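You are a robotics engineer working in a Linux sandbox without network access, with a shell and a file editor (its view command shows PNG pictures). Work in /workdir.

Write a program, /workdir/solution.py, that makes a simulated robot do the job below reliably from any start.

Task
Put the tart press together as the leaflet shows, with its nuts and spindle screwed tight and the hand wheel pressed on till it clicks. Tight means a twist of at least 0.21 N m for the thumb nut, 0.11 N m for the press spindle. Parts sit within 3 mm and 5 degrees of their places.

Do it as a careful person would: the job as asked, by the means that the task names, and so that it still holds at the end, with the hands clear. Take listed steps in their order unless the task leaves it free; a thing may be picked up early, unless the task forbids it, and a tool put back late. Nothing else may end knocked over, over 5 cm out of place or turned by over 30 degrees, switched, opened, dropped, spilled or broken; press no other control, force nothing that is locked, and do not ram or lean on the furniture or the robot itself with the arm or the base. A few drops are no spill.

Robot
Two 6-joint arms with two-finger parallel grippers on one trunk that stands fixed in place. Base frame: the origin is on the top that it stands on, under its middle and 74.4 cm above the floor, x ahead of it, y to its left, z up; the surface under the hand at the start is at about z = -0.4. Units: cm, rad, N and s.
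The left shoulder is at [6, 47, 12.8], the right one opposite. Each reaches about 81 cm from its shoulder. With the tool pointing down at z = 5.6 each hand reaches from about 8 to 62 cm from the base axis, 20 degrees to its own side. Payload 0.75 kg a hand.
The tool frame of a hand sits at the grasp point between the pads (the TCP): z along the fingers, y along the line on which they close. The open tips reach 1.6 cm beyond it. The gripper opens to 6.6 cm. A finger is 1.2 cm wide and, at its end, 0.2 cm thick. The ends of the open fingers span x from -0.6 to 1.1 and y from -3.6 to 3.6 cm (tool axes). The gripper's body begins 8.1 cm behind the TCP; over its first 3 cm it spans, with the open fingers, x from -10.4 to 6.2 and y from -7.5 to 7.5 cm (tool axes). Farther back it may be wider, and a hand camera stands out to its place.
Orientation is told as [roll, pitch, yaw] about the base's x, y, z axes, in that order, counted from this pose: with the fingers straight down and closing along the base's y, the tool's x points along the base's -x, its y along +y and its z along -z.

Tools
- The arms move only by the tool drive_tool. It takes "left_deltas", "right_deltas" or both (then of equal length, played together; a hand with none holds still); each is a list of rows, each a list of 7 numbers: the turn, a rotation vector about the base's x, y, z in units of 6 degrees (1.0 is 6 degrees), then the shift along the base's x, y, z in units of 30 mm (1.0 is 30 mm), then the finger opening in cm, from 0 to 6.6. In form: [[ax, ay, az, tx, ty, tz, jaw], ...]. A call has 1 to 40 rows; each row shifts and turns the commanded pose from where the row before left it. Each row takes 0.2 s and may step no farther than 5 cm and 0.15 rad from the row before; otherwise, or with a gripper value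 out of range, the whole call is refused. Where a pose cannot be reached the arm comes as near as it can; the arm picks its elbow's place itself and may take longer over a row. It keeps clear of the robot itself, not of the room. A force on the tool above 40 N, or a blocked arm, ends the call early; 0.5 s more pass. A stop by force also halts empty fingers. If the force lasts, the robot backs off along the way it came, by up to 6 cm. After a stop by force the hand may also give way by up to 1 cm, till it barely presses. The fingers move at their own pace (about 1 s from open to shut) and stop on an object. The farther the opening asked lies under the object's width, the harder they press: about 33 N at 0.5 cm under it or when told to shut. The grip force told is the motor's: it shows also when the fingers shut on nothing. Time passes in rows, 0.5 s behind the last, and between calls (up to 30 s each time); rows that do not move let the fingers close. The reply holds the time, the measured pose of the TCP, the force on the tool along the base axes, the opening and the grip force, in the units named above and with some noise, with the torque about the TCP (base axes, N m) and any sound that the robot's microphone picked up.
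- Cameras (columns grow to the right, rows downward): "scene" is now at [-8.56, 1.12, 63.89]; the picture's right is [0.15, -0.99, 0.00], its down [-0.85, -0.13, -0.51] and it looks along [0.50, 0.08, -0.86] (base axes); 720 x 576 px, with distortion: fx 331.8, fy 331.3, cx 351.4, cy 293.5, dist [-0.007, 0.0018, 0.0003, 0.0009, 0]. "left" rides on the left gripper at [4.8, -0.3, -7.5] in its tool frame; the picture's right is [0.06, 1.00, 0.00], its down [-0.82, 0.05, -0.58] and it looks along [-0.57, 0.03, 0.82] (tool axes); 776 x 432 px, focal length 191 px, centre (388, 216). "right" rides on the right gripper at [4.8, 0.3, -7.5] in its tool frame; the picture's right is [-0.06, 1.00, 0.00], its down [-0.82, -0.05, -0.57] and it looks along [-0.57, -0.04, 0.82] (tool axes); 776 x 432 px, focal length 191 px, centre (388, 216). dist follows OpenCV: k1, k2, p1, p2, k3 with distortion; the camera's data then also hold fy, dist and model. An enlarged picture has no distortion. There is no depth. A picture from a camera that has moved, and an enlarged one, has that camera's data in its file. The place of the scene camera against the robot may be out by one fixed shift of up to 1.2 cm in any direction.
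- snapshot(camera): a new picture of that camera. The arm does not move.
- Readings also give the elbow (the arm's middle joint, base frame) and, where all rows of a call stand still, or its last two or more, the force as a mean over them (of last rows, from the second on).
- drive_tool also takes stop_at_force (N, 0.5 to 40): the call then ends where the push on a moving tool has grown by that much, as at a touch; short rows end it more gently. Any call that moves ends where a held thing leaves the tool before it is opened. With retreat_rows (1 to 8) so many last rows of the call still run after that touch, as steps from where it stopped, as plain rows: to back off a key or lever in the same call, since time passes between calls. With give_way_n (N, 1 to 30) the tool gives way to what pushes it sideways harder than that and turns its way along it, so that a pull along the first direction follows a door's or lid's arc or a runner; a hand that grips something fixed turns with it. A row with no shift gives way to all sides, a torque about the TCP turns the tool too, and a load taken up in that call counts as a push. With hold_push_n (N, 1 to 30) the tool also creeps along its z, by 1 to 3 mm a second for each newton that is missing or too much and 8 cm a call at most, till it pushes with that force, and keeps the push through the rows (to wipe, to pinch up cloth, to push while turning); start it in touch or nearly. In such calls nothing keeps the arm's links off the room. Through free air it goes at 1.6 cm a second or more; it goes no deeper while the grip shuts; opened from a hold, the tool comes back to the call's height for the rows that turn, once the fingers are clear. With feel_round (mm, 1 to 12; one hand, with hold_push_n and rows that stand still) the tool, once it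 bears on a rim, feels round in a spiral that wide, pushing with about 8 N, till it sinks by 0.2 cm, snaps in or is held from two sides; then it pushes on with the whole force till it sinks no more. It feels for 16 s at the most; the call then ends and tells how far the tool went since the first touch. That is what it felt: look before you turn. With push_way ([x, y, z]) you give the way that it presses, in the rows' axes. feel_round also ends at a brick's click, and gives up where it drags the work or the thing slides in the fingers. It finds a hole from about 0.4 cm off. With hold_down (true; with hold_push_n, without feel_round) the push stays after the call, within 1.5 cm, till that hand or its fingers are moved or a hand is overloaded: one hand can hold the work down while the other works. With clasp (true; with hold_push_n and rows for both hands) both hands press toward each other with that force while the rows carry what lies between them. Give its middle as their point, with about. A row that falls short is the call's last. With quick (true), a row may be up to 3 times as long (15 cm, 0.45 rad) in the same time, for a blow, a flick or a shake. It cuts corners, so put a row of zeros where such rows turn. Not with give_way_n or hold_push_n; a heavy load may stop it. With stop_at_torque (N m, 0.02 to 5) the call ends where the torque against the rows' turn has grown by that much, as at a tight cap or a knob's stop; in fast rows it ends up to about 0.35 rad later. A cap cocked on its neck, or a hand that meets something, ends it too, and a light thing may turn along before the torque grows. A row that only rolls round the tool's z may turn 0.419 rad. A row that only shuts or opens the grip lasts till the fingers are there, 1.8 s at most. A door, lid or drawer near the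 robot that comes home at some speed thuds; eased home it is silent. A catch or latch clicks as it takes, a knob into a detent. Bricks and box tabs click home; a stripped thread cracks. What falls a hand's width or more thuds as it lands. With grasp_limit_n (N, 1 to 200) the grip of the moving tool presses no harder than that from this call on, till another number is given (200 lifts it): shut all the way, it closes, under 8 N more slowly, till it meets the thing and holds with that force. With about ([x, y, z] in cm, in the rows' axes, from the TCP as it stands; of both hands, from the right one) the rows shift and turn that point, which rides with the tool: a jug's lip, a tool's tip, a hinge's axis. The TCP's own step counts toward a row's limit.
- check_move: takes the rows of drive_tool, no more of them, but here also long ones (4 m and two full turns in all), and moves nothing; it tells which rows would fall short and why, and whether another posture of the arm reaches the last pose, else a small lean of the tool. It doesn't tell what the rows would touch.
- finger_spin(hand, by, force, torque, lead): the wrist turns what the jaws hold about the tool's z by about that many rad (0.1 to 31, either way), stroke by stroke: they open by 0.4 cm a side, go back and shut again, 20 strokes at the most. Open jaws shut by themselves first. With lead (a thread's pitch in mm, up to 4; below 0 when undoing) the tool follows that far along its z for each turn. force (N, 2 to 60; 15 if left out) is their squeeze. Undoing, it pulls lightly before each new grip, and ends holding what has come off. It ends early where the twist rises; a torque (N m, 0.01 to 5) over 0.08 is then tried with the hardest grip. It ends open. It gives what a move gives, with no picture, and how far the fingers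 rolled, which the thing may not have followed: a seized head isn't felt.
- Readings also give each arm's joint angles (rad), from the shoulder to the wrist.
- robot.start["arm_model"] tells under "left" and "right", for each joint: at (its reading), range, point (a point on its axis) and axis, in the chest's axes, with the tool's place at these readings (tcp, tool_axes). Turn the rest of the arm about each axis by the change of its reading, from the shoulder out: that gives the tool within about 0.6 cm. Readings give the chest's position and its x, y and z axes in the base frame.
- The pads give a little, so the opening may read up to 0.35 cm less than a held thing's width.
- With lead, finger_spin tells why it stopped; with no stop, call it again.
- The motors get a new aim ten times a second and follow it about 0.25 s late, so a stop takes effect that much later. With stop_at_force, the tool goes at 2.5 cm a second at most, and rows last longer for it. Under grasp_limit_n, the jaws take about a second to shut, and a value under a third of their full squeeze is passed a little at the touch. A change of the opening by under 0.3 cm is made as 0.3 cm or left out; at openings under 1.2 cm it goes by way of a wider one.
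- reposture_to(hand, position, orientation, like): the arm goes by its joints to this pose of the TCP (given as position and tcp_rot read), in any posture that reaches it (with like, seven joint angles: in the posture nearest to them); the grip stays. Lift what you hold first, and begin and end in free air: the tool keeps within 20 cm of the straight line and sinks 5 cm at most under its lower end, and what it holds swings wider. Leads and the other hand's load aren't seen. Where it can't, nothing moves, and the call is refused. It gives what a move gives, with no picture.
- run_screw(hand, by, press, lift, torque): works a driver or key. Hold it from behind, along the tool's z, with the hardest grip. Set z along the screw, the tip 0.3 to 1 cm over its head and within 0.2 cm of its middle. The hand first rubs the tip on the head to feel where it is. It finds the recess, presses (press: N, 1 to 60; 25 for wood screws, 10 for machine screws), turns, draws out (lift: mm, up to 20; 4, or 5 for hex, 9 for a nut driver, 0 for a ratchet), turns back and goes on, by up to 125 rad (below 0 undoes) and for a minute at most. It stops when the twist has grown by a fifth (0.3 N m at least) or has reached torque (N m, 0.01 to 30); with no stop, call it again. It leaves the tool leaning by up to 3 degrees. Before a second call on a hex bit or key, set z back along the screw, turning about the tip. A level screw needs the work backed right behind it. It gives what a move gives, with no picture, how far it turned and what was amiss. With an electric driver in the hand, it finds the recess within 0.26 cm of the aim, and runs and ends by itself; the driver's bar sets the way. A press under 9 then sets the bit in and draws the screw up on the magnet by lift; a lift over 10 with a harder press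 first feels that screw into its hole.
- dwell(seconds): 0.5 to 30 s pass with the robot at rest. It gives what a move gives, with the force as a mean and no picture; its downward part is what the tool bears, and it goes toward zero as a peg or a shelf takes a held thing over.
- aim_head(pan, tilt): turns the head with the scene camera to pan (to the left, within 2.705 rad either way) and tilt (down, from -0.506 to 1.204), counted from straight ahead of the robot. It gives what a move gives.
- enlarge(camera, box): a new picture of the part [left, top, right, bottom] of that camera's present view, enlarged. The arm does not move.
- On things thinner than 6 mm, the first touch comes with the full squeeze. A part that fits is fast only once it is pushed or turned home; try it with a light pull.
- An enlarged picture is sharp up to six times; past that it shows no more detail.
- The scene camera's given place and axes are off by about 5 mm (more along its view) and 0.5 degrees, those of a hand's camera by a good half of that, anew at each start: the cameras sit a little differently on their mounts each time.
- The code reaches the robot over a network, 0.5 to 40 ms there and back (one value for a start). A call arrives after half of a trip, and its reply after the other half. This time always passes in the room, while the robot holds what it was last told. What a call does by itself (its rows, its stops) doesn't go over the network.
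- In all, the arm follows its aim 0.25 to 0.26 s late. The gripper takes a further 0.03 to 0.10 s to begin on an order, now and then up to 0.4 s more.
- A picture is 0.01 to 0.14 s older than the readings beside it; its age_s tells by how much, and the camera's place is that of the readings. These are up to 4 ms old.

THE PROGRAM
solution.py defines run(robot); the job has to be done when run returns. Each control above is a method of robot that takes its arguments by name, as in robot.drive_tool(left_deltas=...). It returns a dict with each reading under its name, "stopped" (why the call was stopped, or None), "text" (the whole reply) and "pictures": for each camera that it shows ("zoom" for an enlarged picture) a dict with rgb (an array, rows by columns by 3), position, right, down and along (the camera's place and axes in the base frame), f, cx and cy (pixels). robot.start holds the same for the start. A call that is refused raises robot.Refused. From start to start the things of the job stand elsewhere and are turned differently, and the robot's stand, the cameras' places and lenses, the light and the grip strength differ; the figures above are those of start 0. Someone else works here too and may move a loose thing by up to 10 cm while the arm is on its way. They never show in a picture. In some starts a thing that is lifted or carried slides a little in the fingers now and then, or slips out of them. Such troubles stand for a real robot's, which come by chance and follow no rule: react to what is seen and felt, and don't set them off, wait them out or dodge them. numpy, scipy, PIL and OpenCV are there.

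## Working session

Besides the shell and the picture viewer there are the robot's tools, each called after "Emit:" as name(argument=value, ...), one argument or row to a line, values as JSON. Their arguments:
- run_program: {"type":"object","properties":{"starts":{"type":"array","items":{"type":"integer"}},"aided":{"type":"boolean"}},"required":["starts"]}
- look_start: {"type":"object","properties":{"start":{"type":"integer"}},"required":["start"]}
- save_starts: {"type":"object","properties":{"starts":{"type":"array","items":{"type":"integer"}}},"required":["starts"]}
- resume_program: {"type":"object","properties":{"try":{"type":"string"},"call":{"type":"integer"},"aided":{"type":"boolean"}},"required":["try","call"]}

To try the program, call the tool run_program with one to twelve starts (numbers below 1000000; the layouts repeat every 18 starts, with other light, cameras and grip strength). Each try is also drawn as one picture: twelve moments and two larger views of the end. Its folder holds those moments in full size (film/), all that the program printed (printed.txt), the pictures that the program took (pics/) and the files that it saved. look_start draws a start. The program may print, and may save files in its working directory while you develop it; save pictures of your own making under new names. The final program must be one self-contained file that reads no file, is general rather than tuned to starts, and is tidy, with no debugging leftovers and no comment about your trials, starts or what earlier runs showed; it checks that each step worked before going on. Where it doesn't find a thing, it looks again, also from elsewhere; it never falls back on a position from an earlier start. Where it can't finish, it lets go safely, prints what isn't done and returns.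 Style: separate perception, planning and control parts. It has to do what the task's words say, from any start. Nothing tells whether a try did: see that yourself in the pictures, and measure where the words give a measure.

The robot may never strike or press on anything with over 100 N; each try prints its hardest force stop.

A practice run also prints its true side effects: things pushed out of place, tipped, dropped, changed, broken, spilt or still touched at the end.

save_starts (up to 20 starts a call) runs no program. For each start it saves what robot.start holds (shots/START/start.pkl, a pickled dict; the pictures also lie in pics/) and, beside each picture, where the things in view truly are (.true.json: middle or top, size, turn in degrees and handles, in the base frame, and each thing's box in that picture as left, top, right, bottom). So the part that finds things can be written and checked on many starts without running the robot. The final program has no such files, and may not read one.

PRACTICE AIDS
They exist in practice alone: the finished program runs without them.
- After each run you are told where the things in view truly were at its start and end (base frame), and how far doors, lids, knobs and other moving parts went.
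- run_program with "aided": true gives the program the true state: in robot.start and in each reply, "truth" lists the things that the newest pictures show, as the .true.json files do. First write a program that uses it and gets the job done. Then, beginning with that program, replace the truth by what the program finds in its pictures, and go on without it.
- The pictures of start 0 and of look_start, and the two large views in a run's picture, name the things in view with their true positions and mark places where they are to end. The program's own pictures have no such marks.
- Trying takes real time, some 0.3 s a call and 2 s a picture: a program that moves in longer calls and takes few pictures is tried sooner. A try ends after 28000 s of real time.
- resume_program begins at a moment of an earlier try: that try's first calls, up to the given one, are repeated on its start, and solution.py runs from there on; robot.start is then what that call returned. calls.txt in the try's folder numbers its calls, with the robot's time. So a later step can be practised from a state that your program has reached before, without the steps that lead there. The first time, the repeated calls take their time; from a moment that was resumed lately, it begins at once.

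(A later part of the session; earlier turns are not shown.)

```bash
cd /workdir && cat src/j_work.py
```

```text
# ======================================================================
# Looking and moving about
# ======================================================================

# Readings of the upward force that tell a touch from the joints' friction, and that send a push fit home.
TOUCH, FIRM_PUSH = 11.0, 32.0


class Worker:
    """Moves the hands about the table and keeps the world's estimate up to date."""

    HEAD = {"pan": 0.3, "tilt": 1.02}
    REST_BEARINGS = {"left": -2.45, "right": 2.45}
    STAGES = (("leaflet",), ("base",), ("peg", "die", "spring", "plate", "bush", "punch", "bar", "bridge", "nut", "wheel"),
              ("tin", "block"), ("spindle",))

    def __init__(self, robot):
        self.robot, self.world = robot, World(robot.start)
        self.hands = {name: Hand(robot, self.world, name) for name in HANDS}
        self.in_doubt, self.last_goal, self.overview = False, np.zeros(6), None

    # ---- moving

    def room(self, hand, ignored=()):
        return Room(self.world, hand.name, ignored)

    def rest_angles(self, hand):
        room = self.room(hand)
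        return room.solve(room.posture(self.REST_BEARINGS[hand.name], 30, 23))

    def park(self, hand):
        if np.abs(hand.angles - self.rest_angles(hand)).max() > 0.3:
            self.go(hand, self.rest_angles(hand))

    def go(self, hand, angles):
        self.last_goal = angles
        router = Router(self.room(hand), hand.angles, angles, max(hand.opening, hand.jaw), hand.load)
        hand.follow(router.route(), 0.75 if hand.load else 1.0)

    def travel(self, hand, tool):
        room, opening = self.room(hand), hand.jaw or hand.opening
        angles = room.solve(tool, -0.04)
        if angles is None or min(room.hand_gap(tool, opening, opening), room.arm_gap(angles, opening)) < -0.3:
            raise Setback(f"the {hand.name} arm has no room")
        for other in self.hands.values():
            if other is not hand:
                self.park(other)
        self.go(hand, angles)

    def glide(self, hand, tool, free=True):
        corners = self.room(hand).line(hand.tool, tool)
        if corners and np.abs(tool - hand.tool).max() > 1e-6:
            hand.follow(corners, 0.3, free)

    def descend(self, hand, tool, point, height, steer=0.7, firmest=TOUCH):
        """Brings a point of the tool down to a height over where a pose puts it, or till it is borne by a force.
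        On the way it steers by a share of its error.  Tells the height reached."""
        miss, lag, clicks = hand.miss(tool, point), 0.0, hand.clicks
        for i in range(80):
            left = -miss[2] - height
            if left < 0.08 or lag > 3.0 or hand.clicks > clicks or hand.push > (firmest if lag else max(firmest, 20)):
                break
            if left > (1.6 if i or not steer else 1.0) and hand.push < TOUCH:
                stride = max(left - 1.1, 0.6) if steer else min(left - 1.1, 1.3)
                self.glide(hand, raised(tool, -miss[2] - stride), steer > 0)
            else:
                stride = 0.2 if hand.push > 25 else 0.28 if lag else min(left, 0.28)
                hand.nudge((*steer * miss[:2], -stride), steer * miss[5] * (abs(miss[5]) > 0.006))
            before, miss = miss, hand.miss(tool, point)
            sunk = miss[2] - before[2]
            lag = lag + stride - sunk if sunk < 0.6 * stride else 0.0
        return -miss[2]

    # ---- looking

    def picture(self, hand, zoom=1.0, at=None):
        if zoom == 1:
            return Picture(hand.name, self.robot.snapshot(camera=hand.name)["pictures"][hand.name])
        whole = Picture(hand.name, self.robot.start["pictures"][hand.name])
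        size = whole.size / zoom
        corner = np.clip(whole.pixels(carried(inverse(self.world.camera(whole)), at)) - size / 2, 0, whole.size - size)
        box = [int(n) for n in np.r_[corner, corner + size]]
        return Picture(hand.name, self.robot.enlarge(camera=hand.name, box=box)["pictures"]["zoom"])

    def scene_picture(self):
        whole, tiles = Picture("scene", self.robot.start["pictures"]["scene"]), []
        size = np.minimum(np.array([0.78, 0.66]) * whole.focal, whole.size * (0.343, 0.4))
        for place in itertools.product((-1.48, -0.5, 0.48), (-0.99, -0.01)):
            corner = np.clip(whole.size / 2 + size * place, 0, whole.size - size)
            box = [int(n) for n in np.r_[corner, corner + size]]
            tiles.append(self.robot.enlarge(camera="scene", box=box)["pictures"]["zoom"])
        return Picture("scene", joined(tiles))

    def look(self, hand, focus=(), zoom=1.0, at=None):
        """Fits the things on the table, then the press, then each thing in focus.  Tells how well each was seen."""
        picture, world = self.picture(hand, zoom, at), self.world
        world.cover_robot(picture)
        others = [thing for thing in world.known() if thing not in focus and thing.holder not in HANDS]
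        press = [thing for thing in others if world.base in (thing, thing.holder)]
        seen = {}
        for group in [[thing for thing in others if thing not in press], press] + [[thing] for thing in focus]:
            seen.update(world.fit(picture, group))
        self.note_absences(picture, {thing: seen[thing] for thing in others if thing in seen})
        return seen

    def note_absences(self, picture, seen):
        """Forgets the loose things that a picture ought to show plainly, but doesn't."""
        for thing, met in seen.items():
            if met < World.SEEN and thing.holder is None and thing.kind != "leaflet":
                share = self.world.shown_edges(picture, thing.shape, self.world.pose(thing), thing)[1]
                distance = np.linalg.norm((self.world.pose(thing) - self.world.camera(picture))[:3, 3])
                if share > 0.6 and thing.shape.bound * picture.focal / distance > 10:
                    self.world.forget(thing)
                    self.in_doubt = True

    def detect(self, picture, toppled=False):
        """Looks in a picture for the things whose places aren't known."""
        def rests_of(kind):
            return SHAPES[kind].rests if toppled else SHAPES[kind].rests[:1]

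        self.world.cover_robot(picture)
        view = View(self.world, picture)
        for kinds in self.STAGES:
            missing = [thing for thing in self.world.things if thing.kind in kinds and not thing.known]
            found = view.find(missing, rests_of) if missing else {}
            for thing, find in found.items():
                lying = 0.05 * (find.pose[2, 2] < 0.9)
                frame = find.pose if lying else upright(find.pose[:3, 3], yaw_of(find.pose))
                self.world.put(thing, None, frame, (10, 10, lying, lying, lying, 0.3 * (lying or not thing.shape.round)))
            self.world.fit(picture, list(found), search=False, most=len(found))
        return view

    def survey(self):
        """Looks over the whole table from the head."""
        for hand in self.hands.values():
            with contextlib.suppress(Setback):
                if not hand.load:
                    self.park(hand)
        picture = self.scene_picture()
        self.world.cover_robot(picture)
        loose = [thing for thing in self.world.known() if thing.holder is None]
        self.note_absences(picture, self.world.fit(picture, loose, most=len(loose)))
        for _ in range(2):
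            self.overview = self.detect(picture, toppled=bool(loose))
        self.world.chart(*self.overview.terrain())

    def calibrate(self, hand):
        """Learns the arm's errors from a few different views of the table."""
        places = [self.world.pose(thing)[:3, 3] for thing in self.world.known()]
        way = np.median(places, 0) - hand.arm.shoulder
        for i, (bearing, *posture) in enumerate(((0, 30, 26, 0, 0), (0.25, 42, 24, 0.9, 0.1), (-0.25, 42, 24, -0.9, 0.3),
                                                 (0, 28, 22, 0, -0.25), (0.1, 47, 23, 0.3, 0.15))):
            with contextlib.suppress(Setback):
                self.travel(hand, self.room(hand).posture(np.arctan2(way[1], way[0]) + bearing, *posture))
                picture = self.picture(hand)
                if i == 0:
                    self.world.fit_fingers(picture)
                self.world.cover_robot(picture)
                self.world.fit(picture, self.world.known(), most=14)

    def search(self, toppled=False):
        """Looks for missing things from the hands, where the head cannot see."""
        for name, bearing, reach in (("left", 1.0, 18), ("left", 0.2, 45), ("left", 1.6, 20), ("left", 0.2, 20),
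                                     ("left", -0.6, 45), ("left", -1.2, 25), ("right", 0.2, 20), ("right", 0.8, 45),
                                     ("right", 1.4, 25)):
            if all(thing.known for thing in self.world.things):
                return
            hand = self.hands[name]
            with contextlib.suppress(Setback):
                self.travel(hand, self.room(hand).posture(bearing, reach, 22))
                self.look(hand)
                self.detect(self.picture(hand), toppled)
                self.world.chart(*self.overview.terrain())

    def rummage(self, thing, holder, x, span, rests):
        """Looks in the head's last picture for a thing that rests on another, within a span of a place along that."""
        frame, reach = self.world.pose(holder) @ pose((x, 0, 0)), np.hypot(*span)
        among = [other for other in self.world.known()
                 if other.kind == "leaflet" or holder in (other, other.holder) and other.kind != thing.kind]
        found = self.overview.find([thing], lambda kind: rests, frame[:2, 3] - reach, frame[:2, 3] + reach, among)
        if found and within(np.abs(carried(inverse(frame) @ found[thing].pose, thing.shape.middle)), (0, 0), span):
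            self.world.put(thing, holder, found[thing].pose, (0.4, 0.4, 0.5, 0.12, 0.12, 0.1))

    def unfold(self):
        """Swings the arms out of the head's view."""
        for hand in self.hands.values():
            room = self.room(hand)
            for _ in range(3):
                with contextlib.suppress(Setback):
                    if abs(hand.angles[0] - self.REST_BEARINGS[hand.name]) > 0.2:
                        hand.follow([room.solve(room.posture(hand.angles[0], 28, 29)), self.rest_angles(hand)])

    def get_ready(self):
        self.unfold()
        self.robot.aim_head(**self.HEAD)
        self.survey()
        for hand in reversed(self.hands.values()):
            self.calibrate(hand)
        self.search()
```

```bash
cd /workdir && cat src/h_plan.py
```

```text
# ======================================================================
# Planning
# ======================================================================

# A thing's place; from what height above it the thing comes straight down; how far above it the fingers let go;
# how far the tool may lean.
Goal = collections.namedtuple("Goal", "pose rise gap tilt")
Choice = collections.namedtuple("Choice", "cost hand tool grip")
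NO_CHOICE = Choice(np.inf, None, None, None)
PICK_RISE, SPIN_RISE = 3.5, 1.6
JOINT_LEVERS = np.array([45, 45, 35, 20, 20, 10])


def cheapest(choices):
    return min(choices, key=lambda choice: choice.cost, default=NO_CHOICE)


def steps_between(start, end):
    twist = twist_between(start, end)
    count = 1 + int(np.linalg.norm(twist * (1, 1, 1, 20, 20, 20)))
    return [nudged(start, twist * (i + 1) / count) for i in range(count)]


def length_of(way):
    return np.linalg.norm(np.diff(way, axis=0) * JOINT_LEVERS, axis=1).sum()


def depth_in(mask):
    return cv2.distanceTransform(mask.astype(np.uint8), cv2.DIST_L2, 5)


def box_points(low, high, spacing):
    return np.array(list(itertools.product(*[np.linspace(a, b, 2 + int((b - a) / spacing)) for a, b in zip(low, high)])))


def box_gaps(beyond):
    """Signed distances from a box, given how far points lie beyond its sides."""
    return np.linalg.norm(np.maximum(beyond, 0), axis=-1) + np.minimum(beyond.max(-1), 0)


def body_gap(points):
    boxes = np.array(BODY_BOXES)[:, :, None]
    return box_gaps(np.maximum(boxes[:, 0] - points, points - boxes[:, 1])).min(initial=np.inf)


def finger_gap(points, narrowest, widest):
    x, y, z = points.T
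    back, front, inner, outer = (np.interp(-z, -FINGER_SECTIONS[:, 0], column) for column in FINGER_SECTIONS.T[1:])
    beyond = [np.maximum(back - x, x - front), np.maximum(narrowest / 2 + inner - abs(y), abs(y) - widest / 2 - outer),
              np.maximum(z - FINGER_SECTIONS[0, 0], FINGER_SECTIONS[-1, 0] - z)]
    return box_gaps(np.stack(beyond, 1)).min(initial=np.inf)


class Room:
    """What one arm has to keep clear of, and the ways that it can take."""

    HULL = np.concatenate([box_points(*box, 4.0) for box in BODY_BOXES])
    TRUNK = np.concatenate([box_points(*box, 1.5) for box in TRUNK_BOXES])
    PEDESTAL = Lathe([(7.0, 0), (7.0, 9), (5.5, 16), (0, 16)]).skin(1.5)
    LEAST_BEND = 0.3

    def __init__(self, world, hand, ignored=()):
        self.hand, self.arm, self.mishaps = hand, world.kinematics(hand), world.mishaps
        self.points = np.concatenate(
            [carried(world.pose(thing), thing.shape.skin) for thing in world.known()
             if thing not in ignored and thing.holder not in HANDS]
            + [self.TRUNK] + [self.PEDESTAL + arm.shoulder * (1, 1, 0) for arm in world.arms.values()])
        self.tree = cKDTree(self.points)
        walled = world.heights == WALL
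        self.wall_gaps, self.heights = depth_in(~walled) - depth_in(walled), world.heights * ~walled
        self.wide_heights = cv2.dilate(self.heights, disc(3))
        self.limits = world.arms[hand].limits + (0.06, -0.06)
        self.limits[2, 0], self.limits[4, 0] = world.arms[hand].kink + self.LEAST_BEND, 0.3
        self.limits[3] = (-2.2, 2.2)

    def solve(self, tool, margin=0.0):
        angles = self.arm.solve(tool)
        if angles is not None and within(angles, self.limits[:, 0] + margin, self.limits[:, 1] - margin):
            return angles
        return None

    def ground_gap(self, points, heights):
        cells = map_index(points)
        return min((points[:, 2] - heights[cells]).min(), self.wall_gaps[cells].min())

    def hand_gap(self, tool, narrowest, widest):
        points = carried(inverse(tool), self.points)
        points = points[within(points, (-14, -10, -19), (9, 10, 4))]
        return min(body_gap(points) - 0.2, finger_gap(points, narrowest, widest),
                   self.ground_gap(carried(tool, self.HULL), self.heights) - 0.6,
                   self.ground_gap(carried(tool, np.concatenate(finger_pieces(widest))), self.heights) * 10, 2.0)

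    def zone_gap(self, angles, opening):
        """How far the hand is from where the robot would hold it back, going by its motors."""
        arm = self.arm.arm
        centres = carried(inverse(arm.forward(angles)), FOOT_ZONE + arm.shoulder * (1, 1, 0))
        return min(body_gap(centres) + 1.0, finger_gap(centres, 0, opening + 1.1)) - ZONE_RADIUS

    def arm_gap(self, angles, opening):
        shoulder, _, elbow, wrist = self.arm.joints(angles)[:4]
        line = np.concatenate([np.linspace((shoulder + elbow) / 2, elbow, 5), np.linspace(elbow, wrist, 11)])
        return min(self.tree.query(line, distance_upper_bound=8)[0].min() - 3.8,
                   self.ground_gap(line, self.wide_heights) - 3.5, self.zone_gap(angles, opening),
                   body_gap(carried(inverse(self.arm.forward(angles)), line[:-3])) - 2.6, 2.0)

    def load_gap(self, frame, shape):
        points = carried(frame, shape.skin[::4])
        return min(self.tree.query(points, distance_upper_bound=3)[0].min() - 0.3, self.ground_gap(points, self.heights))

    def above(self, tool, rise):
        """The pose from which the tool comes down: straight above, but a little outward where the arm's foot is near."""
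        way = (tool[:3, 3] - self.arm.shoulder) * (1, 1, 0)
        return shifted(tool, rise * (UP + unit(way) * np.interp(np.linalg.norm(way), (13, 19), (0.5, 0))))

    def cost(self, tool, rise, narrowest, widest):
        """How awkward it is to come down to a pose of the tool; infinite if that cannot be done."""
        ends = [self.solve(tool, 0.04), self.solve(self.above(tool, rise), 0.02)]
        if ends[0] is None or ends[1] is None or np.abs(ends[0] - ends[1]).max() > 1.2:
            return np.inf
        gap = self.hand_gap(tool, narrowest, widest)
        arm_gap = min(self.arm_gap(angles, widest) for angles in ends) if gap > 0.08 else 0.0
        if arm_gap < 0.3 or self.hand_gap(self.above(tool, rise), narrowest, widest) < 0:
            return np.inf
        margins = np.minimum(np.min(ends, 0) - self.limits[:, 0], self.limits[:, 1] - np.max(ends, 0))
        return (0.3 / max(self.hand_gap(raised(tool, 1.0), narrowest, widest), 0.08) + 0.02 / gap
                + (0.05 / (margins + 0.03)).sum() + 2.0 * max(0.45 - (np.min(ends, 0) - self.limits[:, 0])[2], 0)
                + 0.1 * abs(ends[0][3]) + 0.03 * abs(ends[0][5]) + 4.0 * max(1.3 - arm_gap, 0)
                + sum(0.8 * np.exp(-3 * ((ends[1] - angles) ** 2).sum()) for angles in self.mishaps))

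    def rolls(self, angles, opening):
        """The ends of the free turn of the last joint."""
        def is_free(roll):
            rolled = np.r_[angles[:5], roll]
            tool = raised(self.arm.forward(rolled), 1.0)
            return min(self.hand_gap(tool, opening, opening), self.arm_gap(rolled, opening)) > 0.5

        return [[angles[5], *itertools.takewhile(is_free, np.linspace(angles[5], end, 30)[1:])][-1] for end in (-2.6, 2.6)]

    def line(self, start, end):
        """Angles along a straight line between two poses of the tool, as far as it can be followed."""
        steps = (self.solve(tool, -0.05) for tool in steps_between(start, end))
        return list(itertools.takewhile(lambda angles: angles is not None, steps))

    def posture(self, bearing, reach, height, yaw=0.0, tilt=0.0):
        """A pose of the tool, told from the shoulder."""
        place = self.arm.shoulder * (1, 1, 0) + about_z(bearing) @ (reach, 0, height)
        return pose(place, about_z(bearing) @ about_y(-tilt) @ about_z(yaw) @ FINGERS_DOWN)


class Router:
    """Finds a free way between two sets of angles, as the corners of straight lines in the joints."""

    def __init__(self, room, start, end, opening, load):
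        self.room, self.opening, self.load = room, opening, load
        self.ends = [(angles, self.gap(angles)) for angles in (start, end)]
        self.is_free = functools.lru_cache(maxsize=None)(self._is_free)

    def gap(self, angles):
        room, tool = self.room, self.room.arm.forward(angles)
        return min(room.hand_gap(tool, self.opening, self.opening), room.arm_gap(angles, self.opening) + 0.4,
                   room.load_gap(tool @ self.load.local, self.load.shape) if self.load else np.inf)

    def _is_free(self, a, b):
        """Whether a line keeps a good gap, which may shrink toward that at the way's ends."""
        steps = np.linspace(b, a, 3 + int(length_of([a, b]) / 2))
        return all(self.gap(steps[i]) >= min([1.5] + [gap - 0.1 + 0.12 * length_of([steps[i], at]) for at, gap in self.ends])
                   for i in sorted(range(len(steps)), key=lambda i: i % 4))

    def is_open(self, way):
        return all(self.is_free(tuple(a), tuple(b)) for a, b in zip(way, way[1:]))

    def ways_up(self, angles):
        """The plain ways from a posture into the open: straight up, and on to postures high over the table."""
        room, tool = self.room, self.room.arm.forward(angles)
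        reach = flat_distance(tool[:3, 3], room.arm.shoulder)
        lifts = [room.solve(raised(tool, height - tool[2, 3])) for height in (14, 22, 29) if height > tool[2, 3] + 1]
        hubs = [room.solve(room.posture(angles[0], hub, height))
                for hub, height in ((np.clip(reach - 4, 22, 48), 24), (np.clip(reach - 8, 26, 42), 32), (24, 24))]
        lifts = [lift for lift in lifts if lift is not None and np.abs(lift - angles).max() < 2]
        hubs = [np.r_[hub[:5], roll] for hub in hubs if hub is not None for roll in (angles[5], 0)]
        return ([[angles]] + [[angles, stop] for stop in lifts + hubs]
                + [[angles, lift, hub] for lift in lifts[-2:] for hub in hubs])

    def grope(self, angles, dice):
        """A way of random steps that leads higher and into more room."""
        way = [angles]
        for _ in range(dice.integers(1, 5)):
            steps = np.clip(way[-1] + dice.normal(0, 1, (60, 6)) * dice.uniform(1, 5, (60, 1)) / JOINT_LEVERS,
                            *self.room.limits.T)
            steps = sorted(steps, key=lambda step: -self.room.arm.forward(step)[2, 3] - 5 * self.gap(step))
            way += itertools.islice((step for step in steps if self.is_open([way[-1], step])), 1)
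        return way

    def route(self):
        dice, stems = np.random.default_rng(len(self.room.mishaps)), [[angles] for angles, _ in self.ends]
        outs, backs = [], []
        for _ in range(8):
            for ways, stem in zip((outs, backs), stems):
                ways += [stem[:-1] + way for way in self.ways_up(stem[-1])]
            pairs = sorted(itertools.product(outs, backs), key=lambda pair: length_of(pair[0] + pair[1][::-1]))
            for out, back in pairs:
                if self.is_open(out) and self.is_open(back) and self.is_open([out[-1], back[-1]]):
                    return out[1:] + back[::-1]
            for ways in (outs, backs):
                ways[:] = [way for way in ways if dice.random() < 0.4 and self.is_open(way)]
            stems = [self.grope(angles, dice) for angles, _ in self.ends]
        raise Setback(f"there is no free way for the {self.room.hand} arm")


def openings(grip):
    """The opening of the fingers on a part, and as they come and go."""
    return grip.width, min(grip.width + grip.slack, 6.6)


def spins(shape, frame, step):
    """The turns about its own axis after which a thing offers the same sides to level fingers."""
    if not shape.round:
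        return np.array([0, np.pi])
    if abs(frame[2, 2]) < 0.9:
        return np.arctan2(frame[2, 1], frame[2, 0]) + np.add.outer((0, np.pi), (0, 0.2, -0.2, 0.4, -0.4)).ravel()
    return np.arange(0, 2 * np.pi, step)


def grasp(grip, frame, tilt, along=0.0, centred=False):
    """The tool's pose that grips a thing across its y axis, leaning by tilt about that axis."""
    pad = np.array([0.0 if centred else 0.25, 0, FINGER_SECTIONS[0, 0] - grip.depth])
    tool = frame @ pose((along, 0, grip.height), about_y(tilt) @ FINGERS_DOWN) @ pose(-pad)
    return raised(tool, max(0.0, 0.05 - tip_height(tool, grip.width)))


class Planner:
    """Chooses hands, grasps and stopovers that bring one thing to its goal."""

    def __init__(self, world, thing):
        self.thing, self.bare, self.usual = thing, world.bare, GRIPS[thing.kind]
        self.rooms = {hand: Room(world, hand, [thing]) for hand in HANDS}
        self.rests = sorted(thing.shape.rests + [thing.shape.tipped(np.pi / 2)] * (thing.kind in ("tin", "punch")),
                            key=lambda rest: -rest[2, 2])
        self.fair_cost = 2.9 + 2 * thing.stopovers + 2.2 * (thing.kind == "spindle")

    def taking(self, hand, grip, frame, tilt, along=0.0):
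        tools = [grasp(grip, frame @ upright((0, 0, 0), spin), tilt, along) for spin in spins(self.thing.shape, frame, 0.17)]
        return cheapest(Choice(self.rooms[hand].cost(tool, PICK_RISE, *openings(grip)) + 2 * abs(tool[2, 1]), hand, tool, grip)
                        for tool in tools)

    def placing(self, hand, grip, held, goal):
        """The best pose of the tool in which to let go of the thing, held in some way."""
        tools = [raised(goal.pose, goal.gap) @ upright((0, 0, 0), spin) @ inverse(held)
                 for spin in spins(self.thing.shape, np.eye(4), 0.085)]
        return cheapest(Choice(self.rooms[hand].cost(tool, goal.rise - goal.gap, *openings(grip)), hand, tool, grip)
                        for tool in tools if abs(tool[2, 1]) < 0.3)

    def hovering(self, goal):
        """The best pose of the tool from which the thing, held as it is, comes straight down on a goal."""
        thing = self.thing
        for gap in goal.gap + np.array([0.25, 0.55]):
            choice = self.placing(thing.holder, thing.grip, thing.local, goal._replace(gap=gap))
            if choice.cost < np.inf:
                return choice._replace(tool=raised(choice.tool, goal.rise - gap))
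        return NO_CHOICE

    def direct(self, grip, frame, goal):
        """The best grasp with which the thing goes from a pose to its goal in one move."""
        best = NO_CHOICE
        for tilt, hand in itertools.product(np.radians([0, 12, -12, 24, -24, 36, -36, 45, -45, 54, -54, 63, -63]), HANDS):
            if abs(tilt) > goal.tilt or 3 * abs(tilt) + 1 > best.cost:
                break
            taking = self.taking(hand, grip, frame, tilt)
            if taking.cost < best.cost:
                cost = taking.cost + self.placing(hand, grip, inverse(taking.tool) @ frame, goal).cost + 3 * abs(tilt)
                best = cheapest([best, taking._replace(cost=cost)])
        return best

    def reaching(self, frame):
        """The best way to have the fingers round the thing at some pose."""
        choice = cheapest(choice._replace(cost=choice.cost + 3 * abs(tilt))
                          for tilt, hand in itertools.product(np.radians([0, 8, -8, 16, -16, 28, -28]), HANDS)
                          for choice in [self.taking(hand, self.usual, frame, tilt)])
        if choice.cost == np.inf:
            raise Setback(f"no hand reaches the {self.thing.kind}")
        return choice

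    def spots(self, hand, goal):
        """Free places on the table, first those that lie well for this hand and for the one nearest to the goal."""
        shoulders = [self.rooms[hand].arm.shoulder,
                     min((room.arm.shoulder for room in self.rooms.values()),
                         key=lambda shoulder: flat_distance(shoulder, goal.pose[:3, 3]))]
        free = self.bare.copy()
        free[map_index(self.rooms[hand].points)] = False
        space = depth_in(free)
        costs = (2.0 * np.maximum(15 - np.linalg.norm(MAP_CELLS, axis=2), 0) + np.maximum(8 - MAP_CELLS[..., 0], 0)
                 - 2.0 * np.minimum(space, self.thing.shape.bound + 4))
        for shoulder in shoulders:
            costs += np.maximum(np.abs(np.linalg.norm((MAP_CELLS - shoulder)[..., :2], axis=2) - 40) - 7, 0)
        costs[space < min(self.thing.shape.radius, 4) + 2.5] = np.inf
        for _ in range(14):
            best = np.unravel_index(np.argmin(costs), MAP_SIZE)
            if np.isfinite(costs[best]):
                yield MAP_CELLS[best]
                costs[np.linalg.norm(MAP_CELLS - MAP_CELLS[best], axis=2) < 6] = np.inf

    def stopover(self, hand, grip, held, goal, rest, most_cost):
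        """A place on the table for a held thing.  If it rests there as laid out, it can be taken on to its goal."""
        shape, room = self.thing.shape, self.rooms[hand]
        standing = rest[2, 2] > 0.99
        yaws = [0.0] if shape.round and standing else np.arange(0, np.pi * (2 - standing), np.pi / 6)
        for spot, yaw in itertools.product(self.spots(hand, goal), yaws):
            stop = Goal(upright(spot, yaw) @ rest, PICK_RISE, 0.0, np.pi)
            skin = carried(stop.pose, shape.skin)
            if (self.bare[map_index(skin)].all() and room.tree.query(skin, distance_upper_bound=2)[0].min() > 1.5
                    and self.placing(hand, grip, held, stop._replace(gap=0.2)).cost < 2.5
                    and (rest is not self.rests[0] or not most_cost
                         or self.direct(self.usual, stop.pose, goal).cost < most_cost)):
                return stop
        return None

    def indirect(self, grip, frame, goal, most_cost):
        """A grasp that brings the thing to a stopover: nearer to its goal, or nearer to upright."""
        shape = self.thing.shape
        lean = angle_between(frame[:3, 2], UP)
        tilts = np.radians(np.arange(-180, 180, 9))
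        alongs = (0.0,) if shape.round else np.arange(-6.0, 6.1, 1.5)
        takings = [(abs(tilt), choice._replace(cost=choice.cost + 0.5 * abs(along)))
                   for tilt, along, hand in itertools.product(tilts[np.abs(np.abs(tilts) - lean) < 1.1], alongs, HANDS)
                   for choice in [self.taking(hand, grip, frame, tilt, along)] if choice.cost < np.inf]
        for rest in self.rests:
            next_lean = angle_between(rest[:3, 2], UP)
            fitting = [choice._replace(cost=choice.cost + 2 * max(abs(tilt - lean), abs(tilt - next_lean)))
                       for tilt, choice in takings if abs(tilt - next_lean) < 1.1]
            if rest is self.rests[0] or next_lean < lean - 0.8:
                for choice in sorted(fitting, key=lambda choice: choice.cost)[:6 if most_cost == np.inf else 2]:
                    if self.stopover(choice.hand, grip, inverse(choice.tool) @ frame, goal, rest, most_cost):
                        return choice
        return None

    def first_grasp(self, frame, goal):
        """The grasp to begin with: for a single move, unless that is awkward and a stopover is to be had."""
        usual = self.usual._replace(depth=0.25) if self.thing.holder and self.thing.kind == "tin" else self.usual
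        for grip in [usual] + [SHANK_GRIP] * (self.thing.kind == "spindle") + [usual._replace(slack=0.6)]:
            choice = self.direct(grip, frame, goal)
            if choice.cost > self.fair_cost:
                choice = self.indirect(grip, frame, goal, choice.cost - 0.8) or choice
            if choice.cost < np.inf:
                break
        return choice

    def next_stop(self, goal):
        """Where the held thing goes next: to its goal, or to a stopover."""
        thing = self.thing
        tilt = angle_between(thing.local[:3, 2], -UP)
        cost = np.inf if thing.suspect or tilt > goal.tilt + 0.15 else self.hovering(goal).cost + 3 * tilt
        if cost > self.fair_cost - 0.4:
            for rest in self.rests if cost == np.inf else self.rests[:1]:
                stop = self.stopover(thing.holder, thing.grip, thing.local, goal, rest, cost - 0.4)
                if stop:
                    return stop
        return goal if cost < np.inf else self.any_stop()

    def any_stop(self):
        """Some place on the table near the hand for what it holds."""
        thing = self.thing
        near = Goal(pose(self.rooms[thing.holder].arm.shoulder), 0, 0, 0)
        for rest in self.rests:
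            stop = self.stopover(thing.holder, thing.grip, thing.local, near, rest, None)
            if stop:
                return stop
        raise Setback(f"there is no place for the {thing.kind}")

    def spinning(self, frame):
        """The grasp from which the last joint turns a part on its thread; it leans only as far as the reach asks."""
        choices = []
        for (hand, room), lean in itertools.product(self.rooms.items(), np.radians(np.arange(13))):
            way = frame[:3, 3] - room.arm.shoulder
            aim = upright(frame[:3, 3] + UP * (0.2 + lean), np.arctan2(way[1], way[0]))
            tool = grasp(self.usual, aim, -lean, centred=True)
            choices.append(Choice(room.cost(tool, SPIN_RISE, *openings(self.usual)) + 12 * lean, hand, tool, self.usual))
        if cheapest(choices).cost == np.inf:
            raise Setback(f"no hand can turn the {self.thing.kind}")
        return cheapest(choices)
```

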